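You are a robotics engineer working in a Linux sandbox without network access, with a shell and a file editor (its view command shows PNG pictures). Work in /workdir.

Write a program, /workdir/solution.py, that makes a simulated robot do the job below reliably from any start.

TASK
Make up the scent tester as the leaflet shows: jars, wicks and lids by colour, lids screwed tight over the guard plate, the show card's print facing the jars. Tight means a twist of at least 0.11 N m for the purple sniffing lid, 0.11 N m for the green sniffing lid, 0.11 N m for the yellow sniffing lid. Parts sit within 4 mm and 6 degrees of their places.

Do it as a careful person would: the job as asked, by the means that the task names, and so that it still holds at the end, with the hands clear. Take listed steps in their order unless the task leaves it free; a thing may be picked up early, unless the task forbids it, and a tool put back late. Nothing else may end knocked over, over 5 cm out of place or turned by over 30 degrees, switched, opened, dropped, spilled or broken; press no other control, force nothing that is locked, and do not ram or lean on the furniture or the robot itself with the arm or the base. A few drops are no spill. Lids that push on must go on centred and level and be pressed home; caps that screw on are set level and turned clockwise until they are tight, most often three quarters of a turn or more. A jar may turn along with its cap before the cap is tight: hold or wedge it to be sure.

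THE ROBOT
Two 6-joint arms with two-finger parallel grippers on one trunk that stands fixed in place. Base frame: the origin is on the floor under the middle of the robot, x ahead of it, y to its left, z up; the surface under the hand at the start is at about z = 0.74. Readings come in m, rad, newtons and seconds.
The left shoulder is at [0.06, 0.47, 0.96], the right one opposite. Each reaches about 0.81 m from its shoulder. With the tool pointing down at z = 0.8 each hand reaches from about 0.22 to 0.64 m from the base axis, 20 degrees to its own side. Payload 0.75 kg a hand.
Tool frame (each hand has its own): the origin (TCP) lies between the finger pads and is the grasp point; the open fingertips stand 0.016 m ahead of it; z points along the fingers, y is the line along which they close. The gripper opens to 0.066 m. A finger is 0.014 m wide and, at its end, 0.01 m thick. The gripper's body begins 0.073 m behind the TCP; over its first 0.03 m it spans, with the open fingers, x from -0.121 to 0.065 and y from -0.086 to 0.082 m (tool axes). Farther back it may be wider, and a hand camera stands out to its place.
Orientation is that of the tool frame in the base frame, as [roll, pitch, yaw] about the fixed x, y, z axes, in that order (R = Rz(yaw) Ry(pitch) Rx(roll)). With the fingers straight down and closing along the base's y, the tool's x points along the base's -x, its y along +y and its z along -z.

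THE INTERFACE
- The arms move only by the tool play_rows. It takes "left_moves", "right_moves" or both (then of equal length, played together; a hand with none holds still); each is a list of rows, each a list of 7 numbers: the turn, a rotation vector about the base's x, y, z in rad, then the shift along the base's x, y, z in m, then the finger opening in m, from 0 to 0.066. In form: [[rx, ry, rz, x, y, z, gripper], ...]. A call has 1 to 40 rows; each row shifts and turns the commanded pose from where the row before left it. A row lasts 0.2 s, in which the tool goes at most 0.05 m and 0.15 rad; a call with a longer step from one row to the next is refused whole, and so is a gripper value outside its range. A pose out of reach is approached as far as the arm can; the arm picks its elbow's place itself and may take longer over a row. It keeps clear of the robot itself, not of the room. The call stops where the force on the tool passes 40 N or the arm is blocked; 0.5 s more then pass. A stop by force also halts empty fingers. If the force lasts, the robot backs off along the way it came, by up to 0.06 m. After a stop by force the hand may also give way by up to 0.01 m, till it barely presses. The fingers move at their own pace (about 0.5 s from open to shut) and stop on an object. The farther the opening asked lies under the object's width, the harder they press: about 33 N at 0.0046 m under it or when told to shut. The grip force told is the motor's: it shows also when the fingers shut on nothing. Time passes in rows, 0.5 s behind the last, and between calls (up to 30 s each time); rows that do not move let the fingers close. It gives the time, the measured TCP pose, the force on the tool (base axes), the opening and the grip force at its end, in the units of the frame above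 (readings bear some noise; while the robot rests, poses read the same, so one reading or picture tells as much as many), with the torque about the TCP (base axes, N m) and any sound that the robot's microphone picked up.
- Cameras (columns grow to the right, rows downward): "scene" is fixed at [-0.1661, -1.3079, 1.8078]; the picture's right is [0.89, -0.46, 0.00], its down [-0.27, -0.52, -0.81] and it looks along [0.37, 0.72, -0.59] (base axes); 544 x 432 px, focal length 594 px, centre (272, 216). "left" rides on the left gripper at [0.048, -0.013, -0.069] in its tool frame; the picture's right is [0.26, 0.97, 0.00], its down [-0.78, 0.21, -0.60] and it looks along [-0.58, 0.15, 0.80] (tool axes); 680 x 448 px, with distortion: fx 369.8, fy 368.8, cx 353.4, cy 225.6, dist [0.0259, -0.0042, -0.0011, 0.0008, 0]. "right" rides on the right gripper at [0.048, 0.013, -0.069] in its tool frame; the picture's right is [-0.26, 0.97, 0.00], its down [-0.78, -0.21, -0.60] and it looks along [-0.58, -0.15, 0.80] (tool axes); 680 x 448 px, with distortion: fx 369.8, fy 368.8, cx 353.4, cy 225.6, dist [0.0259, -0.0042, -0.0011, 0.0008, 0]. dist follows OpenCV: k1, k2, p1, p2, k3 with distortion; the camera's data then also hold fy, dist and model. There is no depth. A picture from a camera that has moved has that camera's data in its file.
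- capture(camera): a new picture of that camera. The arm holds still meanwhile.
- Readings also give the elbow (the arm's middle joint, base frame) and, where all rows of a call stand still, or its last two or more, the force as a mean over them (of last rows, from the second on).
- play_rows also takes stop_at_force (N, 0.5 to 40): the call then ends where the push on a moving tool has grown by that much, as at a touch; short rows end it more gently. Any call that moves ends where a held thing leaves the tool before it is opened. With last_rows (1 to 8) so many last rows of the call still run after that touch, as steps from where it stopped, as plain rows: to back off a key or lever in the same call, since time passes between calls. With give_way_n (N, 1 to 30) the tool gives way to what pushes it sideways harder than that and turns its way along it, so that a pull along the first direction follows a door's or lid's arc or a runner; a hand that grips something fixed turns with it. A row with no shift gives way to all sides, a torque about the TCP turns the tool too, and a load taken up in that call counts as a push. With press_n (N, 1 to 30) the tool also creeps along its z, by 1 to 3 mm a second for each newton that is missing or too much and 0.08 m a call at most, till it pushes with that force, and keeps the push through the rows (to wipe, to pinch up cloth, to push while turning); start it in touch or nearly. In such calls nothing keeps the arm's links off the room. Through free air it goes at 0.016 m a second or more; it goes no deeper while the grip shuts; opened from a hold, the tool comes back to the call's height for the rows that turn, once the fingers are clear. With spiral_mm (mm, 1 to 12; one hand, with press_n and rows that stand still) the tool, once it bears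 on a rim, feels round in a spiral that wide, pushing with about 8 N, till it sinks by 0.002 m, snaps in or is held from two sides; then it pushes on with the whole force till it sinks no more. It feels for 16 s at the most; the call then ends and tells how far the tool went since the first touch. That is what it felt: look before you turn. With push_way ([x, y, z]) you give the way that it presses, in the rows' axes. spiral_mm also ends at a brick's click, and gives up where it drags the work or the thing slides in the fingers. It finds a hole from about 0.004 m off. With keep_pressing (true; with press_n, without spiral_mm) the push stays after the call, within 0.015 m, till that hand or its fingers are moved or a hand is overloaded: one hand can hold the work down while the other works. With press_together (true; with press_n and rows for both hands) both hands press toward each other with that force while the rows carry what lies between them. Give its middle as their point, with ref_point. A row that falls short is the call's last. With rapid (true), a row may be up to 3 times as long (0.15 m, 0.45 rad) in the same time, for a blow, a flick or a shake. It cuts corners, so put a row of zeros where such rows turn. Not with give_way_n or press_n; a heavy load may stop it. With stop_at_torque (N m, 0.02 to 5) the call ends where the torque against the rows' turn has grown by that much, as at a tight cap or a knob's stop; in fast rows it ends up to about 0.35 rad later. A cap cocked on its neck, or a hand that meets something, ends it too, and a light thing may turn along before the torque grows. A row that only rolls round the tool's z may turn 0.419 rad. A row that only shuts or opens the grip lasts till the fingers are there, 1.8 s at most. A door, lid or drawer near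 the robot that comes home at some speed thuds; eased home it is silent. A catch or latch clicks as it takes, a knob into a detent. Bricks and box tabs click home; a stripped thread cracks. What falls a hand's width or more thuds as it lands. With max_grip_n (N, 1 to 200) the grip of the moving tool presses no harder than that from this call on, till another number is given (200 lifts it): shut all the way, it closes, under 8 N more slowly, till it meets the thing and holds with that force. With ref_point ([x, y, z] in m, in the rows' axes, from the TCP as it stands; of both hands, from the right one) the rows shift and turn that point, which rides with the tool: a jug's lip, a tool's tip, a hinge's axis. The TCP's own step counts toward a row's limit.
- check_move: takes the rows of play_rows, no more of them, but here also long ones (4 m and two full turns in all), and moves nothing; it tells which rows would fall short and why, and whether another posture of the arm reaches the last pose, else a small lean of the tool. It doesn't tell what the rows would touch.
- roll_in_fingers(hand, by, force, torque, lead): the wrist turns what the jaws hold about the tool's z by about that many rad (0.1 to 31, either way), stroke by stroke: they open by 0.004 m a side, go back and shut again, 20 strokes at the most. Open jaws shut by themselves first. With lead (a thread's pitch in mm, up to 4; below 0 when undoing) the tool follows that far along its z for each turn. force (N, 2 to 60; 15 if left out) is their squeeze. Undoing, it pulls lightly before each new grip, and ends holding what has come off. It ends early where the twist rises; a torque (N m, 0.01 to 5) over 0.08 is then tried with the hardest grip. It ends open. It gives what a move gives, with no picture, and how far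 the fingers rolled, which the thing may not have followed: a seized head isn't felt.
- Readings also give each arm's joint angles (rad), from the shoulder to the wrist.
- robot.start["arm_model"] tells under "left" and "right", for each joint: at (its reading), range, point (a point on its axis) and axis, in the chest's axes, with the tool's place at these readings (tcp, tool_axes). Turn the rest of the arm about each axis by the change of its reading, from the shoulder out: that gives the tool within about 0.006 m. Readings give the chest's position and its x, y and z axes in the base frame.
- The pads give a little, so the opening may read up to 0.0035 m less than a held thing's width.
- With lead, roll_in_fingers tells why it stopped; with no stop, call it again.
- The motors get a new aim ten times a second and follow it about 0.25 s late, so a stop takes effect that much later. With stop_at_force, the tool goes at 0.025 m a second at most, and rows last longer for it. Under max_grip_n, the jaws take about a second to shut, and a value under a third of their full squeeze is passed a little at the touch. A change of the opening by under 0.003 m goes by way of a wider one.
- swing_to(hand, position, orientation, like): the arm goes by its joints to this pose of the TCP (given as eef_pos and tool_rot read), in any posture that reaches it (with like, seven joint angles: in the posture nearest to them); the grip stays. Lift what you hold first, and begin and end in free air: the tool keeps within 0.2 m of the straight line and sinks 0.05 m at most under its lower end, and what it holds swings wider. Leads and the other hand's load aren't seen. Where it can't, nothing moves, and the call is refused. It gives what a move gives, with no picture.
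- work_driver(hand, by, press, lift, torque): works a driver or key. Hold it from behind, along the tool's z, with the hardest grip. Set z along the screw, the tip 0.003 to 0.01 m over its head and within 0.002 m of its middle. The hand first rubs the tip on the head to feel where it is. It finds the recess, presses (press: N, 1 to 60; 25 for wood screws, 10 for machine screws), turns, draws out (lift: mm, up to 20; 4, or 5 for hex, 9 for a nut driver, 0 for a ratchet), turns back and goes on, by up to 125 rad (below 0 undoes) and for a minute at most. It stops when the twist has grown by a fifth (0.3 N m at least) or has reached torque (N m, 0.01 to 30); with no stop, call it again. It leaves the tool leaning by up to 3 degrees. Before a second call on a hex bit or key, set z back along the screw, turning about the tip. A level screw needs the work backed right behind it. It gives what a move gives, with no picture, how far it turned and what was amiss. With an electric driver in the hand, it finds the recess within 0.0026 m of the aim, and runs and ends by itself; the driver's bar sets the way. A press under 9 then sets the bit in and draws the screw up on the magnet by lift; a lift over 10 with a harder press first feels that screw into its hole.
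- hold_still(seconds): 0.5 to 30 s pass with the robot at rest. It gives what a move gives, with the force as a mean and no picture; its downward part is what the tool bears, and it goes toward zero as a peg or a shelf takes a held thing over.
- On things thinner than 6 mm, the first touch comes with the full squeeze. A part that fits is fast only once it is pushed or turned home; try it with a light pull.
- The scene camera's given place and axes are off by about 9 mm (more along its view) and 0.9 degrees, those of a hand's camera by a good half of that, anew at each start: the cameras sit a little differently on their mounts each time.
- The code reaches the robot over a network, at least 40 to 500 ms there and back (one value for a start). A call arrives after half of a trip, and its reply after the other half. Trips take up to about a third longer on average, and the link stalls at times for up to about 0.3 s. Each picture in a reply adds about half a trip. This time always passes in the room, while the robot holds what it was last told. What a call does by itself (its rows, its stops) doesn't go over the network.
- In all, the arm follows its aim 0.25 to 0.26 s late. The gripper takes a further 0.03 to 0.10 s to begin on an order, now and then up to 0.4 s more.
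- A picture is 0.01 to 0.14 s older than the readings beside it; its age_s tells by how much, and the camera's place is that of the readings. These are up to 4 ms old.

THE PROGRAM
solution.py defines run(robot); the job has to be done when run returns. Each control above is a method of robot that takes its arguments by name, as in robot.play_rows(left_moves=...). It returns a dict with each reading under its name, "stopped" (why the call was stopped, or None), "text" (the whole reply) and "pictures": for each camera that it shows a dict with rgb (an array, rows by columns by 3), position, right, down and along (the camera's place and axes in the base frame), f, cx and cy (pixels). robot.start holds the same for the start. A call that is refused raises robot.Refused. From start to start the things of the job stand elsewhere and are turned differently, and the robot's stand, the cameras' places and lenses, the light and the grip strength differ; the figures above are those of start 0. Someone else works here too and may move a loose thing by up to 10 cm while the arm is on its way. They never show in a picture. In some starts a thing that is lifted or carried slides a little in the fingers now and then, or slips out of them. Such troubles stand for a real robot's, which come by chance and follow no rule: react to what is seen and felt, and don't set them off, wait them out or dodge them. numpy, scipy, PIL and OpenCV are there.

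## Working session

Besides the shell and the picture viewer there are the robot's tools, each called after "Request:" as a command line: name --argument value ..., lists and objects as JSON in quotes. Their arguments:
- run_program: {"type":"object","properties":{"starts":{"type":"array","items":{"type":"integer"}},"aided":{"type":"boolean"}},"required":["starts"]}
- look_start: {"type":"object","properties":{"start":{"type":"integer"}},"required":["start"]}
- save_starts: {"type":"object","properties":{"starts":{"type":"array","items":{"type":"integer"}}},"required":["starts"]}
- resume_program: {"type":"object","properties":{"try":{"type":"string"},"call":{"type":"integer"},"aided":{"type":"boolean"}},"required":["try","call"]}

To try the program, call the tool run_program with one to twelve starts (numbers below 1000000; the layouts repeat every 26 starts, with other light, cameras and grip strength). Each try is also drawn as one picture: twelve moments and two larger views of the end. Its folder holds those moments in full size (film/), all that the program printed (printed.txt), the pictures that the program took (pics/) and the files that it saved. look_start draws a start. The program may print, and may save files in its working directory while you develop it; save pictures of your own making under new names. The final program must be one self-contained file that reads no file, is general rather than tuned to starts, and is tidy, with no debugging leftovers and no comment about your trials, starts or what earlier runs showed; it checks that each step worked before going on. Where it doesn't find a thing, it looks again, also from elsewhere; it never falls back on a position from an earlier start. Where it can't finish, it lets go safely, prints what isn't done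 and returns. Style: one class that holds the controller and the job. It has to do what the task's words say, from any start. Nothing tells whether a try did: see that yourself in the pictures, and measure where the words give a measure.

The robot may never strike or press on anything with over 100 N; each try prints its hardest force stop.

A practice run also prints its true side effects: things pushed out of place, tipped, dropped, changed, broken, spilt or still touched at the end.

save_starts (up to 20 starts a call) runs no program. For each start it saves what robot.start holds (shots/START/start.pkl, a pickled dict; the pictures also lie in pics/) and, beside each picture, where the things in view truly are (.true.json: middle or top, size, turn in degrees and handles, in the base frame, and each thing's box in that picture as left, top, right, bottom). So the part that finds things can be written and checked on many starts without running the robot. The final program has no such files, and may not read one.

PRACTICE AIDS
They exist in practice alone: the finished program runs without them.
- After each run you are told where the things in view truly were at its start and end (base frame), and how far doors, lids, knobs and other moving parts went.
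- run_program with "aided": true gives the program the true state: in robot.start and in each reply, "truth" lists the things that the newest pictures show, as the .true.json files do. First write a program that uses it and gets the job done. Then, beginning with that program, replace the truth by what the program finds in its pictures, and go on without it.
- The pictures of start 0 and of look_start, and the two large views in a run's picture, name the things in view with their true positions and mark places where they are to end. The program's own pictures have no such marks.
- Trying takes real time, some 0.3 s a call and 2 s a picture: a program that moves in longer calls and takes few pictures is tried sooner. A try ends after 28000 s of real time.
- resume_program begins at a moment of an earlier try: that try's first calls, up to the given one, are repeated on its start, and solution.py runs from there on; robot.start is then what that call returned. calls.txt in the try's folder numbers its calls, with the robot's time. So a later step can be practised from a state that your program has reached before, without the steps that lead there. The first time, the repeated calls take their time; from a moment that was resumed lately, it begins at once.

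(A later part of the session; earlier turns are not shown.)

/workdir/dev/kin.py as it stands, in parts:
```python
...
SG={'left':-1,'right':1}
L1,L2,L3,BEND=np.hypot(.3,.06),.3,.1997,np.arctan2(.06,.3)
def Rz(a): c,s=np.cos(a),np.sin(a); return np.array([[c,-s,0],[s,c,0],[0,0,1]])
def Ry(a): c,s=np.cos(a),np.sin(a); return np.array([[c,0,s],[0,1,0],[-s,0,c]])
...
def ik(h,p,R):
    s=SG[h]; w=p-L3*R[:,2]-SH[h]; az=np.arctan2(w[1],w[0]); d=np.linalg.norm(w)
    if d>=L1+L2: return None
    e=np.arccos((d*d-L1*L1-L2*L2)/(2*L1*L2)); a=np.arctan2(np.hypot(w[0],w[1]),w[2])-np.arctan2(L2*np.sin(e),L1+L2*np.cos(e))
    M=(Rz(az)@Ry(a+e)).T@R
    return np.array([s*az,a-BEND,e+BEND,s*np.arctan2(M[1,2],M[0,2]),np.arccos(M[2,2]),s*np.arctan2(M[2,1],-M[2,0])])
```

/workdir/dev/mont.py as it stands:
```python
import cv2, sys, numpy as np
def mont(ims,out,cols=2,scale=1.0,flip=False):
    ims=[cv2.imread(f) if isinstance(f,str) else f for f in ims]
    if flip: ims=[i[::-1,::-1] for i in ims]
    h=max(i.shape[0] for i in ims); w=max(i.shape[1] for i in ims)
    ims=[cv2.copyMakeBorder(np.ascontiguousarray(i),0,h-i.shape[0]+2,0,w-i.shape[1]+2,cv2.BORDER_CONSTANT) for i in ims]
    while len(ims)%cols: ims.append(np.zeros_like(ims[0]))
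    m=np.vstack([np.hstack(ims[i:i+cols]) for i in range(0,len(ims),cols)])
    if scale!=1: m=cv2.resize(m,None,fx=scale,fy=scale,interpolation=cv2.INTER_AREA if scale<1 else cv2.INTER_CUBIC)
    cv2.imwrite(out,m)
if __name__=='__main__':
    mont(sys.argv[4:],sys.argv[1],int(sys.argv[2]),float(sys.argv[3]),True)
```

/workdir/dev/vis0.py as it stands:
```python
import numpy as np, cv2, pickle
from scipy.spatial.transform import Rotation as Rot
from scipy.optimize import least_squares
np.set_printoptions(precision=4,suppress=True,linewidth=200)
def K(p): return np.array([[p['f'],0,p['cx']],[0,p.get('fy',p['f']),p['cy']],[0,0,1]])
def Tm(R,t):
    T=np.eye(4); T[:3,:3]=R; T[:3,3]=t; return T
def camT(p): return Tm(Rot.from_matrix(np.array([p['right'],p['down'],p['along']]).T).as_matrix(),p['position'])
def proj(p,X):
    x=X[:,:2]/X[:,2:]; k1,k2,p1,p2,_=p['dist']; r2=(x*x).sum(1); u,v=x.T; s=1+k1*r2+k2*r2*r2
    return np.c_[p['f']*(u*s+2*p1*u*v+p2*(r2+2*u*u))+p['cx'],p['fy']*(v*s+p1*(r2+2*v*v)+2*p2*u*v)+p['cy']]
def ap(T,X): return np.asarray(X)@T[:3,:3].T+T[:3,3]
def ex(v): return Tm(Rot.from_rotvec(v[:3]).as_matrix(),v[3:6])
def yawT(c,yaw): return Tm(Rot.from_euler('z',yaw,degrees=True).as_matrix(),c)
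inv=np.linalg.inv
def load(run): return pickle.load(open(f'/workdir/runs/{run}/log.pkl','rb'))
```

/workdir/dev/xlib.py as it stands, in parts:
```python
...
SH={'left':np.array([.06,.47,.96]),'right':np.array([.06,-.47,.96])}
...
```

Request:
run_program --starts '[5,6,7]'

```text
start 5: the program ran to its end; ended at 480 s after 476 calls; force stops 0; side effects: none; picture: runs/006_start5/film.png
truly, at the start (base frame, m): tester base middle [0.501, -0.092, 0.754], turned 178.0 degrees; purple scent jar middle [0.673, 0.085, 0.77], turned 76.0 degrees; purple scent wick middle [0.576, 0.174, 0.762], turned 62.0 degrees; green scent jar middle [0.452, 0.105, 0.77], turned -156.0 degrees; green scent wick middle [0.673, 0.159, 0.762], turned 64.0 degrees; yellow scent jar middle [0.546, 0.081, 0.77], turned -143.0 degrees; yellow scent wick middle [0.48, 0.167, 0.762], turned 37.0 degrees; guard plate middle [0.679, -0.161, 0.747], turned -102.0 degrees; teal show card middle [0.687, -0.373, 0.801], turned -88.0 degrees; purple sniffing lid middle [0.526, -0.365, 0.748], turned -124.0 degrees; green sniffing lid middle [0.553, -0.254, 0.748], turned -75.0 degrees; yellow sniffing lid middle [0.469, -0.291, 0.748], turned 78.0 degrees; small left-foot grey bear slipper middle [0.487, 0.361, 0.773], turned -88.0 degrees; card holder middle [0.688, -0.373, 0.752], turned -88.0 degrees; small right-foot purple rabbit slipper middle [0.488, 0.458, 0.768], turned 85.0 degrees
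truly, at the end (base frame, m): tester base middle [0.501, -0.092, 0.754], turned 178.0 degrees; purple scent jar middle [0.673, 0.085, 0.77], turned 76.0 degrees; purple scent wick middle [0.576, 0.174, 0.762], turned 62.0 degrees; green scent jar middle [0.452, 0.105, 0.77], turned -156.0 degrees; green scent wick middle [0.673, 0.159, 0.762], turned 64.0 degrees; yellow scent jar middle [0.546, 0.081, 0.77], turned -143.0 degrees; yellow scent wick middle [0.48, 0.167, 0.762], turned 37.0 degrees; guard plate middle [0.679, -0.161, 0.747], turned -102.0 degrees; teal show card middle [0.687, -0.373, 0.801], turned -88.0 degrees; purple sniffing lid middle [0.526, -0.365, 0.748], turned -124.0 degrees; green sniffing lid middle [0.553, -0.254, 0.748], turned -75.0 degrees; yellow sniffing lid middle [0.469, -0.291, 0.748], turned 78.0 degrees; small left-foot grey bear slipper middle [0.487, 0.361, 0.773], turned -88.0 degrees; small right-foot purple rabbit slipper middle [0.488, 0.458, 0.768], turned 85.0 degrees; purple size ticket middle [0.641, 0.355, 0.767], turned -90.0 degrees; grey size ticket middle [0.677, 0.355, 0.767], turned -90.0 degrees

start 6: the program ran to its end; ended at 553 s after 476 calls; force stops 0; side effects: none; picture: runs/006_start6/film.png
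truly, at the start (base frame, m): tester base middle [0.471, -0.078, 0.754], turned -92.0 degrees; purple scent jar middle [0.626, 0.215, 0.77], turned 154.0 degrees; purple scent wick middle [0.491, 0.192, 0.762], turned -39.0 degrees; green scent jar middle [0.405, 0.068, 0.77], turned 178.0 degrees; green scent wick middle [0.541, 0.241, 0.762], turned 153.0 degrees; yellow scent jar middle [0.433, 0.142, 0.77], turned 7.0 degrees; yellow scent wick middle [0.543, 0.16, 0.762], turned 0.0 degrees; guard plate middle [0.604, -0.007, 0.747], turned -88.0 degrees; teal show card middle [0.575, -0.357, 0.801], turned -94.0 degrees; purple sniffing lid middle [0.437, -0.314, 0.748], turned 159.0 degrees; green sniffing lid middle [0.587, -0.221, 0.748], turned 105.0 degrees; yellow sniffing lid middle [0.393, -0.22, 0.748], turned -168.0 degrees; card holder middle [0.577, -0.357, 0.752], turned -94.0 degrees; small left-foot grey bear slipper middle [0.387, 0.411, 0.773], turned -88.0 degrees
truly, at the end (base frame, m): tester base middle [0.471, -0.078, 0.754], turned -92.0 degrees; purple scent jar middle [0.626, 0.215, 0.77], turned 154.0 degrees; purple scent wick middle [0.491, 0.192, 0.762], turned -39.0 degrees; green scent jar middle [0.405, 0.068, 0.77], turned 178.0 degrees; green scent wick middle [0.541, 0.241, 0.762], turned 153.0 degrees; yellow scent jar middle [0.433, 0.142, 0.77], turned 7.0 degrees; yellow scent wick middle [0.543, 0.16, 0.762], turned 0.0 degrees; guard plate middle [0.604, -0.007, 0.747], turned -88.0 degrees; teal show card middle [0.575, -0.357, 0.801], turned -94.0 degrees; purple sniffing lid middle [0.437, -0.314, 0.748], turned 159.0 degrees; green sniffing lid middle [0.587, -0.221, 0.748], turned 105.0 degrees; yellow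 sniffing lid middle [0.393, -0.22, 0.748], turned -168.0 degrees; small left-foot grey bear slipper middle [0.387, 0.411, 0.773], turned -88.0 degrees; small right-foot purple rabbit slipper middle [0.387, 0.508, 0.768], turned 85.0 degrees; card holder middle [0.577, -0.357, 0.752], turned -94.0 degrees; ticket holder middle [0.595, 0.405, 0.75], turned -90.0 degrees

start 7: the program ran to its end; ended at 489 s after 476 calls; force stops 0; side effects: none; picture: runs/006_start7/film.png
truly, at the start (base frame, m): tester base middle [0.438, -0.029, 0.754], turned 136.0 degrees; purple scent jar middle [0.641, 0.184, 0.77], turned 30.0 degrees; purple scent wick middle [0.651, 0.266, 0.762], turned 134.0 degrees; green scent jar middle [0.396, 0.13, 0.77], turned 175.0 degrees; green scent wick middle [0.51, 0.161, 0.762], turned 42.0 degrees; yellow scent jar middle [0.429, 0.205, 0.77], turned 98.0 degrees; yellow scent wick middle [0.45, 0.265, 0.762], turned 0.0 degrees; guard plate middle [0.598, 0.017, 0.747], turned -92.0 degrees; teal show card middle [0.617, -0.267, 0.801], turned -98.0 degrees; purple sniffing lid middle [0.437, -0.316, 0.748], turned 14.0 degrees; green sniffing lid middle [0.49, -0.218, 0.748], turned 134.0 degrees; yellow sniffing lid middle [0.403, -0.219, 0.748], turned 120.0 degrees; card holder middle [0.619, -0.268, 0.752], turned -98.0 degrees; small left-foot grey bear slipper middle [0.387, 0.461, 0.773], turned -88.0 degrees
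truly, at the end (base frame, m): tester base middle [0.438, -0.029, 0.754], turned 136.0 degrees; purple scent jar middle [0.641, 0.184, 0.77], turned 30.0 degrees; purple scent wick middle [0.651, 0.266, 0.762], turned 134.0 degrees; green scent jar middle [0.396, 0.13, 0.77], turned 175.0 degrees; green scent wick middle [0.51, 0.161, 0.762], turned 42.0 degrees; yellow scent jar middle [0.429, 0.205, 0.77], turned 98.0 degrees; yellow scent wick middle [0.45, 0.265, 0.762], turned 0.0 degrees; guard plate middle [0.598, 0.017, 0.747], turned -92.0 degrees; teal show card middle [0.617, -0.267, 0.801], turned -98.0 degrees; purple sniffing lid middle [0.437, -0.316, 0.748], turned 14.0 degrees; green sniffing lid middle [0.49, -0.218, 0.748], turned 134.0 degrees; yellow sniffing lid middle [0.403, -0.219, 0.748], turned 120.0 degrees; small left-foot grey bear slipper middle [0.387, 0.461, 0.773], turned -88.0 degrees; small right-foot purple rabbit slipper middle [0.388, 0.558, 0.768], turned 85.0 degrees; deep shelf board middle [0.396, -0.638, 0.753], turned -90.0 degrees; ticket holder middle [0.595, 0.455, 0.75], turned -90.0 degrees
```

```bash
cd /workdir/dev; python3 - <<'E'
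from vis0 import *; from kin import *
np.set_printoptions(linewidth=200,formatter={'float':lambda v:'%4.0f'%v})
st,log,rec=load('006_start5'); q0=None
for tag,h,cmd,r in rec[:46]:
    q=np.delete(r[h+'_joint angles'],2); qc=ik(h,*cmd)
    if q0 is not None: print('%5s'%tag,1000*(qc-qc0),'dq',1000*(q-q0),'err',1000*(q-qc),r[h+'_eef_pos'])
    q0,qc0=q,qc
E
```

```text
 hold [   0    0    0    0    0    0] dq [   2    6   -7    0    3    0] err [ -10   -2   -8   24   23  -13] [0.4348, 0.1914, 0.8837]
 hold [   0    0    0    0    0    0] dq [   0    1   -2    0    0    0] err [ -10   -1  -10   24   23  -13] [0.435, 0.1911, 0.8839]
 zero [   0    0    0    0    0    0] dq [   0    0   -2    0    0   -1] err [ -10   -1  -12   24   23  -14] [0.4351, 0.191, 0.8839]
 zero [   0    0    0    0    0    0] dq [   0    0    0    0    0    0] err [ -10   -1  -12   24   23  -14] [0.435, 0.1909, 0.8839]
 zero [   0    0    0    0    0    0] dq [   0    0    0    0    0    0] err [ -10   -1  -12   24   23  -14] [0.4351, 0.1908, 0.8839]
 zero [   0    0    0    0    0    0] dq [   0    0    0    0    0    0] err [ -10   -1  -12   24   23  -14] [0.4351, 0.1907, 0.8839]
small [  -0  -40   52   39   16  -14] dq [   2   -7   47   37    7  -20] err [  -8   32  -17   22   14  -20] [0.4182, 0.1942, 0.8744]
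 hold [   0    0    0    0    0    0] dq [   0    0    0    2    4    0] err [  -8   32  -17   24   18  -20] [0.417, 0.1943, 0.8748]
small [  -1   -0    8  -24   -1   23] dq [   0   -1    6  -23    2   16] err [  -7   31  -19   25   21  -27] [0.4178, 0.1991, 0.8736]
small [ -10    0  -17    0  -19   11] dq [  -9    0   -4    0   -9   18] err [  -7   31   -6   25   31  -20] [0.4228, 0.2008, 0.8747]
small [ -19   -0  -96   -0  -16  -38] dq [ -23    0  -99   -2  -16  -34] err [ -10   31   -9   23   32  -16] [0.4569, 0.1896, 0.9027]
small [  -0    0   -4  -15    6  -26] dq [   0    0   -4   -7   -2  -26] err [ -10   31   -8   31   24  -16] [0.4591, 0.1896, 0.904]
small [   4   32   -2  -50   53   -6] dq [   0    0   -3  -52   47  -10] err [ -14   -2   -9   29   18  -20] [0.4578, 0.2027, 0.9039]
small [   1  -32    0   -0  -31   29] dq [   2    3   -6   -3  -19   19] err [ -13   34  -15   26   31  -30] [0.4619, 0.1999, 0.9039]
 hold [   0    0    0    0    0    0] dq [   0    0   -1    0   -1    3] err [ -13   34  -16   26   30  -27] [0.4625, 0.1992, 0.9045]
small [  17    0    0   14    9    9] dq [  14    0    0   10   -4   11] err [ -16   34  -16   22   17  -25] [0.4576, 0.1916, 0.9048]
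small [  -3    0    0    4   -4   -1] dq [   2    0    1    0    0    0] err [ -11   34  -15   17   21  -24] [0.4572, 0.1911, 0.9049]
small [   5   -0    0    3   -4    0] dq [   3   -2    0    5   -2    2] err [ -13   32  -15   20   23  -22] [0.4561, 0.1885, 0.905]
small [  -0   12   -0   19    9    1] dq [   0    0    0   19   -1    0] err [ -13   20  -15   19   13  -23] [0.4539, 0.1855, 0.9052]
small [  -1    3   11    5    0    1] dq [   0    0   13    7    0    3] err [ -11   17  -14   22   13  -21] [0.4504, 0.1864, 0.9017]
small [   0    0    0  -20  -37    1] dq [   2    0    1  -15  -28    0] err [  -9   17  -13   26   22  -22] [0.4563, 0.1853, 0.9016]
 hold [   0    0    0    0    0    0] dq [   0    0    0   -2   -2    0] err [  -9   17  -13   24   20  -22] [0.4563, 0.1853, 0.9014]
small [  -8    0   -0   -3    6    5] dq [  -5    0    2    0    0    0] err [  -6   17  -11   28   14  -27] [0.4577, 0.1877, 0.9014]
small [   3   -5   -0    0   -0    5] dq [   0   -1    0   -2    5    7] err [  -9   21  -11   26   19  -24] [0.4565, 0.1888, 0.9016]
small [   8   -0  -11  -17    5   11] dq [   3    0    0  -12    0    9] err [ -14   21    1   31   14  -26] [0.4569, 0.1888, 0.9017]
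small [  -0    1    0   -4   -2    0] dq [   2    0   -3   -9    0    5] err [ -12   20   -2   26   16  -21] [0.4582, 0.189, 0.9028]
small [   5   -1   21    3    4    0] dq [   4    0    7    0    0   -3] err [ -13   20  -16   23   13  -24] [0.4551, 0.1888, 0.9005]
small [ -16  -11  -21    9   33   -8] dq [  -9    0  -11    6   40   -2] err [  -6   31   -6   20   20  -18] [0.4537, 0.1942, 0.9036]
 hold [   0    0    0    0    0    0] dq [  -2    0    0    3    0   -4] err [  -8   31   -6   23   20  -22] [0.4539, 0.1942, 0.904]
small [   0   -0   11    0    5    4] dq [   0   -2    0    0    2    2] err [  -8   29  -17   23   17  -24] [0.4536, 0.1949, 0.904]
small [ -14   -0    5   18  -32  -31] dq [ -14    0    4   16  -21  -28] err [  -8   29  -18   21   27  -21] [0.4584, 0.1963, 0.9033]
small [   0   16  -16  -15  -34    8] dq [  -2    0   -2   -2  -33   -2] err [ -10   12   -4   34   28  -31] [0.4645, 0.1933, 0.9043]
small [   0    7    0    5   -7    1] dq [   0    0   -4   -3   -4    9] err [ -10    5   -8   26   30  -23] [0.4666, 0.1925, 0.9052]
small [  -0   19   22    3   -8    0] dq [   0    5   14    0  -17    0] err [ -10   -9  -16   23   21  -23] [0.4657, 0.1933, 0.8987]
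small [   0  -10   -2   -3    6    6] dq [   0    0    2    0    2    9] err [ -10    1  -12   26   17  -20] [0.4648, 0.1937, 0.8983]
 hold [   0    0    0    0    0    0] dq [   0    0    0    0    1    0] err [ -10    1  -12   26   18  -20] [0.4647, 0.1937, 0.8983]
small [   0   -0   -0    1   -5    3] dq [   0    0    0    3    0    0] err [ -10    2  -12   27   23  -23] [0.4644, 0.1933, 0.8983]
  big [ 234  444 -752   27  406   34] dq [ 236  440 -733   17  386   45] err [  -9   -2    7   17    4  -12] [0.4416, 0.0431, 0.8796]
 hold [   0    0    0    0    0    0] dq [   0    9  -19    0   11    0] err [  -9    7  -12   17   15  -12] [0.4421, 0.0424, 0.8798]
 hold [   0    0    0    0    0    0] dq [   0    2    0    0    0    0] err [  -9    9  -12   17   15  -12] [0.4421, 0.0422, 0.8799]
 zero [   0    0    0    0    0    0] dq [   0    0   -2    0    0    0] err [  -9    9  -14   17   15  -12] [0.4421, 0.0421, 0.88]
 zero [   0    0    0    0    0    0] dq [   0    0    0    0    1    0] err [  -9    9  -14   17   16  -12] [0.4421, 0.042, 0.88]
 zero [   0    0    0    0    0    0] dq [   0    0    0    0    0    0] err [  -9    9  -14   17   16  -12] [0.4421, 0.0419, 0.88]
 zero [   0    0    0    0    0    0] dq [   0    0   -2    0    0    0] err [  -9    9  -16   17   16  -12] [0.442, 0.0419, 0.8798]
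small [   6    4  -28  -22   -5   18] dq [   4    3  -14  -14   -5   13] err [ -11    8   -2   25   15  -17] [0.4449, 0.0395, 0.8828]
```

```bash
cd /workdir/dev; cat > fr0.py <<'E'
from vis0 import *; from kin import *
def frames(h,q):
    s=SG[h]; A=Rz(s*q[0]); B=A@Ry(q[1]+q[2]); C=B@Rz(s*q[3]); R=C@Ry(q[4])@Rz(s*q[5])
    e=SH[h]+L1*(A@Ry(q[1]+BEND))[:,2]; w=e+L2*B[:,2]
    return [SH[h],SH[h],e,w,w,w],[s*np.array([0,0,1.]),A[:,1],A[:,1],s*B[:,2],C[:,1],s*R[:,2]],w,R
def grav(h,q):
    pt,ax,w,R=frames(h,q); e=pt[2]
    ms=[(1,.8,SH[h]+.67*(e-SH[h])),(2,.75,e+.55*(w-e)),(4,.9,w+R@[-.012,0,.085])]
    return np.array([sum(ax[j]@np.cross(c-pt[j],[0,0,-9.81*m]) for k,m,c in ms if k>=min(j,4)) for j in range(6)])
np.set_printoptions(linewidth=200,formatter={'float':lambda v:'%5.1f'%v})
def data(run,h):
    st,log,rec=load(run); D=[]
    for tag,hh,cmd,r in rec:
        if hh!=h: continue
        q=ik(h,np.array(r[h+'_eef_pos']),Rot.from_euler('xyz',r[h+'_tool_rot']).as_matrix()); D.append((tag,ik(h,*cmd),q,grav(h,q)))
    return D
if __name__=='__main__':
 for run in ('006_start5','006_start6','006_start7'):
  for h in SH:
    D=data(run,h); C=1e3*np.array([d[1] for d in D]); Q=1e3*np.array([d[2] for d in D]); G=np.array([d[3] for d in D]); sm=np.array([d[0]=='small' for d in D])[1:]
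    print(run,h)
    for j in range(6):
        def f(x):
            mid=C[1:,j]+x[0]+x[1]*G[1:,j]; b=x[2]+x[3]*abs(G[1:,j]); u=Q[:-1,j]-mid
            return (mid+np.clip(u*x[4],-b,b)-Q[1:,j])[sm]
        s=least_squares(lambda x:np.r_[f(x),x[1]*.05,x[3]*.1],[np.mean(Q[:,j]-C[:,j]),0,4,0,1]); r=f(s.x); mv=abs(np.diff(Q[:,j]))[sm]>5
        print('  ',j,s.x,'rms %.2f moved %.2f'%(r.std(),r[mv].std()),'tau',G[:,j].min().round(2),G[:,j].max().round(2))
E
python3 fr0.py
```

```text
006_start5 left
   0 [ -9.2   0.0   3.1  -0.0   0.8] rms 1.60 moved 2.32 tau 0.0 0.0
   1 [-56.8   8.4  46.3  -2.0   0.9] rms 2.00 moved 4.50 tau 6.82 10.16
   2 [ 72.1 -19.8  39.6  -7.5   0.7] rms 7.85 moved 10.83 tau 3.37 4.2
   3 [ 21.3 -23.8   6.7 -21.9   0.6] rms 2.89 moved 3.66 tau -0.19 0.09
   4 [ 23.7 -54.9  16.3  -8.7   0.8] rms 7.51 moved 10.25 tau 0.04 0.38
   5 [-18.7  46.2   8.2  -4.7   0.5] rms 4.95 moved 6.28 tau -0.01 0.01
006_start5 right
   0 [ -4.8  -0.0   3.9   0.0   0.8] rms 1.85 moved 3.33 tau 0.0 0.0
   1 [-35.6   5.1 -14.5   4.4   0.9] rms 2.73 moved 6.38 tau 7.27 9.88
   2 [-60.4  18.2  39.9  -7.0   0.7] rms 8.23 moved 10.70 tau 3.5 4.22
   3 [ 14.6 -47.6   5.6  -6.9   0.7] rms 3.39 moved 4.33 tau -0.12 0.28
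   4 [  9.9 -44.6  12.3 -15.9   0.8] rms 7.12 moved 9.50 tau -0.04 0.4
   5 [-11.4 -12.6   7.3  -3.8   0.7] rms 4.97 moved 7.05 tau -0.01 0.01
006_start6 left
   0 [ -5.5   0.0   3.9   0.0   0.8] rms 1.57 moved 2.42 tau 0.0 0.0
   1 [-38.6   5.4   1.0   2.8   1.0] rms 2.14 moved 5.25 tau 7.21 8.97
   2 [-10.1   5.1  -5.8   3.8   0.8] rms 5.00 moved 6.76 tau 3.37 4.02
   3 [ 18.5 -51.1   3.5  -3.9   0.5] rms 2.96 moved 3.59 tau -0.23 0.14
   4 [  2.3  17.2   7.8  15.9   0.9] rms 4.89 moved 7.12 tau 0.02 0.39
   5 [-14.3 -132.6   5.9  20.3   0.7] rms 4.77 moved 6.33 tau -0.0 0.01
006_start6 right
   0 [ -5.1   0.0   3.4  -0.0   0.7] rms 1.91 moved 2.95 tau 0.0 0.0
   1 [ 16.3  -2.1  11.5   1.3   0.9] rms 2.00 moved 4.98 tau 6.61 9.76
   2 [-142.8  44.1 -37.5  13.7   0.9] rms 6.27 moved 9.61 tau 3.26 4.12
   3 [ 14.4 -104.0   5.1   0.2   0.5] rms 3.08 moved 4.05 tau -0.09 0.08
   4 [  0.2 -34.0  18.4 -33.7   0.8] rms 6.81 moved 9.50 tau 0.02 0.39
   5 [ -9.9 -165.1   5.6  -6.3   0.6] rms 4.55 moved 5.94 tau -0.01 0.01
006_start7 left
   0 [ -6.9   0.0   3.1   0.0   0.7] rms 1.71 moved 2.51 tau 0.0 0.0
   1 [-52.3   7.0  -0.6   2.7   1.0] rms 1.82 moved 3.30 tau 7.0 9.31
   2 [ 18.1   0.8  -2.0   2.7   0.9] rms 3.76 moved 5.74 tau 3.44 4.12
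   3 [ 22.6 -89.3   7.7 -23.8   0.7] rms 5.32 moved 6.98 tau -0.14 0.23
   4 [ -2.9 -15.7   6.4  11.4   0.7] rms 5.53 moved 7.12 tau 0.02 0.49
   5 [-18.7  49.0  10.7 -12.5   0.6] rms 8.37 moved 10.57 tau -0.01 0.01
006_start7 right
   0 [ -7.2  -0.0   3.1  -0.0   0.7] rms 1.43 moved 2.22 tau 0.0 0.0
   1 [-68.5   9.1  -8.7   3.7   0.9] rms 2.71 moved 6.30 tau 7.74 10.04
   2 [266.4 -69.2  42.5  -7.2   0.7] rms 8.73 moved 11.54 tau 3.54 4.11
   3 [ 18.2 -39.1   3.4   6.4   0.5] rms 3.20 moved 4.19 tau -0.27 0.14
   4 [ 18.2 -27.4  11.7  16.7   1.0] rms 7.41 moved 10.28 tau -0.01 0.37
   5 [-15.3  -1.4   7.8   3.8   0.8] rms 6.07 moved 9.04 tau -0.01 0.01
```

```bash
cd /workdir/dev; cat > col0.py <<'E'
import json,cv2,numpy as np,collections
np.set_printoptions(precision=2,suppress=True,linewidth=200)
S=collections.defaultdict(list); crops=[]
for s in range(26):
  for c in ('left','right'):
    im=cv2.imread(f'../shots/{s}/pics/000_{c}.png'); hsv=cv2.cvtColor(cv2.GaussianBlur(im,(0,0),1).astype(np.float32)/255,cv2.COLOR_BGR2HSV); H,Sa,V=hsv.transpose(2,0,1)
    m=(H>5)&(H<50)&(Sa>.1)&(Sa<.55)&(V>.22)
    if m.mean()>.1: S['table'].append([*np.percentile(H[m],[5,50,95]),*np.percentile(Sa[m],[5,50,95]),*np.percentile(V[m],[5,50,95])])
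    f=hsv[400:440,600:670].reshape(-1,3); S['finger'].append([*np.percentile(f[:,0],[5,50,95]),*np.percentile(f[:,1],[5,50,95]),*np.percentile(f[:,2],[5,50,95])])
    for t in json.load(open(f'../shots/{s}/pics/000_{c}.true.json'))['things']:
        if 'box' not in t: continue
        l,tp,r,b=t['box']; p=hsv[tp:b,l:r].reshape(-1,3); n=t['name']; w=n.split()[0]
        rng={'purple':(230,310,.15),'green':(80,170,.15),'yellow':(36,70,.55),'teal':(165,215,.4)}.get(w)
        if 'ticket' in n: continue
        if rng: m=(p[:,0]>rng[0])&(p[:,0]<rng[1])&(p[:,1]>rng[2])&(p[:,2]>.1)
        elif n=='tester base': m=(p[:,2]>.85*np.percentile(p[:,2],90))&(p[:,1]<.25)
        elif n=='guard plate': m=(p[:,1]<.2)&(p[:,2]>.2)
        else: continue
        if m.sum()>150: S[n].append([*np.percentile(p[m,0],[5,50,95]),*np.percentile(p[m,1],[5,50,95]),*np.percentile(p[m,2],[5,50,95])])
for n,v in S.items():
    v=np.array(v); print('%22s'%n,len(v),'H',v[:,0].min().round(),np.percentile(v[:,1],[0,50,100]).round(),v[:,2].max().round(),'S',v[:,3].min().round(2),np.percentile(v[:,4],[0,50,100]),v[:,5].max().round(2),'V',v[:,6].min().round(2),np.percentile(v[:,7],[0,50,100]),v[:,8].max().round(2))
from mont import mont
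mont([f'../shots/{s}/pics/000_{c}.png' for s in range(5,23) for c in ('right',)],'/tmp/a.png',4,.55,True)
E
python3 col0.py
```

```text
Traceback (most recent call last):
  File "/workdir/dev/col0.py", line 16, in <module>
    elif n=='tester base': m=(p[:,2]>.85*np.percentile(p[:,2],90))&(p[:,1]<.25)
                                         ~~~~~~~~~~~~~^^^^^^^^^^^
IndexError: index -1 is out of bounds for axis 0 with size 0
```

View /tmp/a.png

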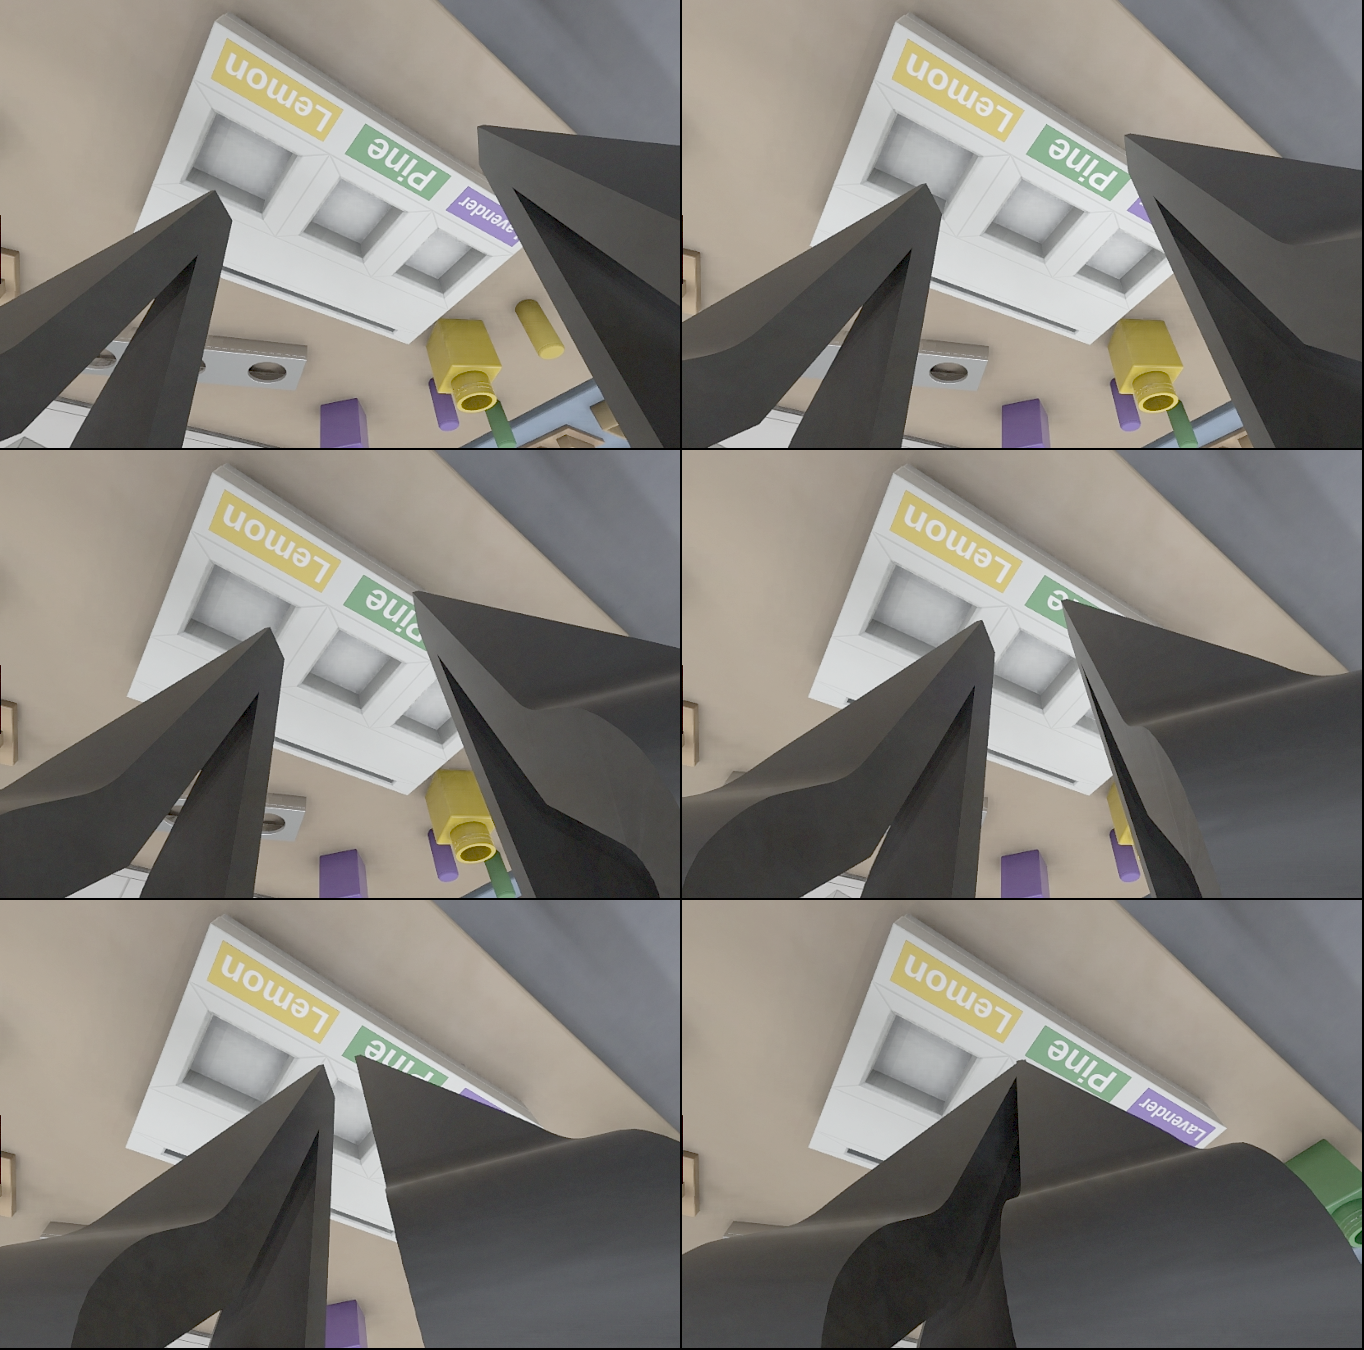

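```bash
cd /workdir; ls . dev runs; cat dev/kin.py dev/xlib.py dev/vis0.py
```

```text
.:
dev
pics
runs
shots
solution.py
start0

dev:
ba0.py
cal0.py
cal1.py
col0.py
e1.py
e2.py
e3.py
fit0.py
fr0.py
kin.py
lay.py
mont.py
vis0.py
xlib.py

runs:
003_start3
004_start0
005_start1
005_start2
005_start4
006_start5
006_start6
006_start7
import numpy as np
from scipy.spatial.transform import Rotation as Rot
SH={'left':np.array([.06,.47,.96]),'right':np.array([.06,-.47,.96])}
SG={'left':-1,'right':1}
L1,L2,L3,BEND=np.hypot(.3,.06),.3,.1997,np.arctan2(.06,.3)
def Rz(a): c,s=np.cos(a),np.sin(a); return np.array([[c,-s,0],[s,c,0],[0,0,1]])
def Ry(a): c,s=np.cos(a),np.sin(a); return np.array([[c,0,s],[0,1,0],[-s,0,c]])
def fk(h,q):
    s=SG[h]; A=Rz(s*q[0]); B=A@Ry(q[1]+q[2]); R=B@Rz(s*q[3])@Ry(q[4])@Rz(s*q[5])
    return SH[h]+L1*(A@Ry(q[1]+BEND))[:,2]+L2*B[:,2]+L3*R[:,2],R
def ik(h,p,R):
    s=SG[h]; w=p-L3*R[:,2]-SH[h]; az=np.arctan2(w[1],w[0]); d=np.linalg.norm(w)
    if d>=L1+L2: return None
    e=np.arccos((d*d-L1*L1-L2*L2)/(2*L1*L2)); a=np.arctan2(np.hypot(w[0],w[1]),w[2])-np.arctan2(L2*np.sin(e),L1+L2*np.cos(e))
    M=(Rz(az)@Ry(a+e)).T@R
    return np.array([s*az,a-BEND,e+BEND,s*np.arctan2(M[1,2],M[0,2]),np.arccos(M[2,2]),s*np.arctan2(M[2,1],-M[2,0])])
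import numpy as np, pickle, os, time
from scipy.spatial.transform import Rotation as Rot
np.set_printoptions(precision=4,suppress=True,linewidth=200)
SH={'left':np.array([.06,.47,.96]),'right':np.array([.06,-.47,.96])}
def toolR(az,tilt,roll=0):
    return Rot.from_euler('z',az).as_matrix()@Rot.from_euler('y',-tilt).as_matrix()@np.diag([-1.,1,-1])@Rot.from_euler('z',roll).as_matrix()
def azim(h,p): return np.arctan2(p[1]-SH[h][1],p[0]-SH[h][0])
class X:
    def __init__(s,robot):
        s.r=robot; s.last=robot.start; s.log=[]
        s.cmd={h:s.pose(h) for h in SH}; s.g={h:.066 for h in SH}
        s.truth={t['name']:t for t in s.tr(robot.start)}
    def tr(s,d):
        t=d.get('truth',[])
        return t['things'] if isinstance(t,dict) else t
    def pose(s,h): return np.array(s.last[h+'_eef_pos']),Rot.from_euler('xyz',s.last[h+'_tool_rot']).as_matrix()
    def go(s,h,p,R=None,g=None,step=.03,hold=0,**kw):
        p0,R0=s.cmd[h]; p=np.array(p,float); R=R0 if R is None else R
        if g is not None: s.g[h]=g
        w=Rot.from_matrix(R@R0.T).as_rotvec()
        n=int(max(1,np.ceil(np.linalg.norm(p-p0)/step),np.ceil(np.linalg.norm(w)/.12)))
        rows=[[*(w/n),*((p-p0)/n),s.g[h]]]*n+[[0,0,0,0,0,0,s.g[h]]]*hold
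        for i in range(0,len(rows),40):
            s.last=s.r.play_rows(**{h+'_moves':[[float(v) for v in r] for r in rows[i:i+40]]},**kw)
        s.cmd[h]=(p,R)
        pass
    def rep(s,h):
        p,R=s.cmd[h]; q,Q=s.pose(h)
        print(h,'t',s.last['clock'],'cmd',p,'err mm',np.round(1000*(q-p),1),'deg',np.round(np.degrees(Rot.from_matrix(Q@R.T).as_rotvec()),2),'F',s.last[h+'_force'],'M',s.last[h+'_moment'],'op',s.last[h+'_opening'],s.last['stopped'],list(s.last.get('pictures',{})))
    def snap(s,c,tag=''):
        d=s.r.capture(camera=c); s.last={**s.last,**d}
        s.log.append((tag,c,d)); return d
    def save(s): pickle.dump((s.r.start,s.log),open('log.pkl','wb'))
import numpy as np, cv2, pickle
from scipy.spatial.transform import Rotation as Rot
from scipy.optimize import least_squares
np.set_printoptions(precision=4,suppress=True,linewidth=200)
def K(p): return np.array([[p['f'],0,p['cx']],[0,p.get('fy',p['f']),p['cy']],[0,0,1]])
def Tm(R,t):
    T=np.eye(4); T[:3,:3]=R; T[:3,3]=t; return T
def camT(p): return Tm(Rot.from_matrix(np.array([p['right'],p['down'],p['along']]).T).as_matrix(),p['position'])
def proj(p,X):
    x=X[:,:2]/X[:,2:]; k1,k2,p1,p2,_=p['dist']; r2=(x*x).sum(1); u,v=x.T; s=1+k1*r2+k2*r2*r2
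    return np.c_[p['f']*(u*s+2*p1*u*v+p2*(r2+2*u*u))+p['cx'],p['fy']*(v*s+p1*(r2+2*v*v)+2*p2*u*v)+p['cy']]
def ap(T,X): return np.asarray(X)@T[:3,:3].T+T[:3,3]
def ex(v): return Tm(Rot.from_rotvec(v[:3]).as_matrix(),v[3:6])
def yawT(c,yaw): return Tm(Rot.from_euler('z',yaw,degrees=True).as_matrix(),c)
inv=np.linalg.inv
def load(run): return pickle.load(open(f'/workdir/runs/{run}/log.pkl','rb'))
```

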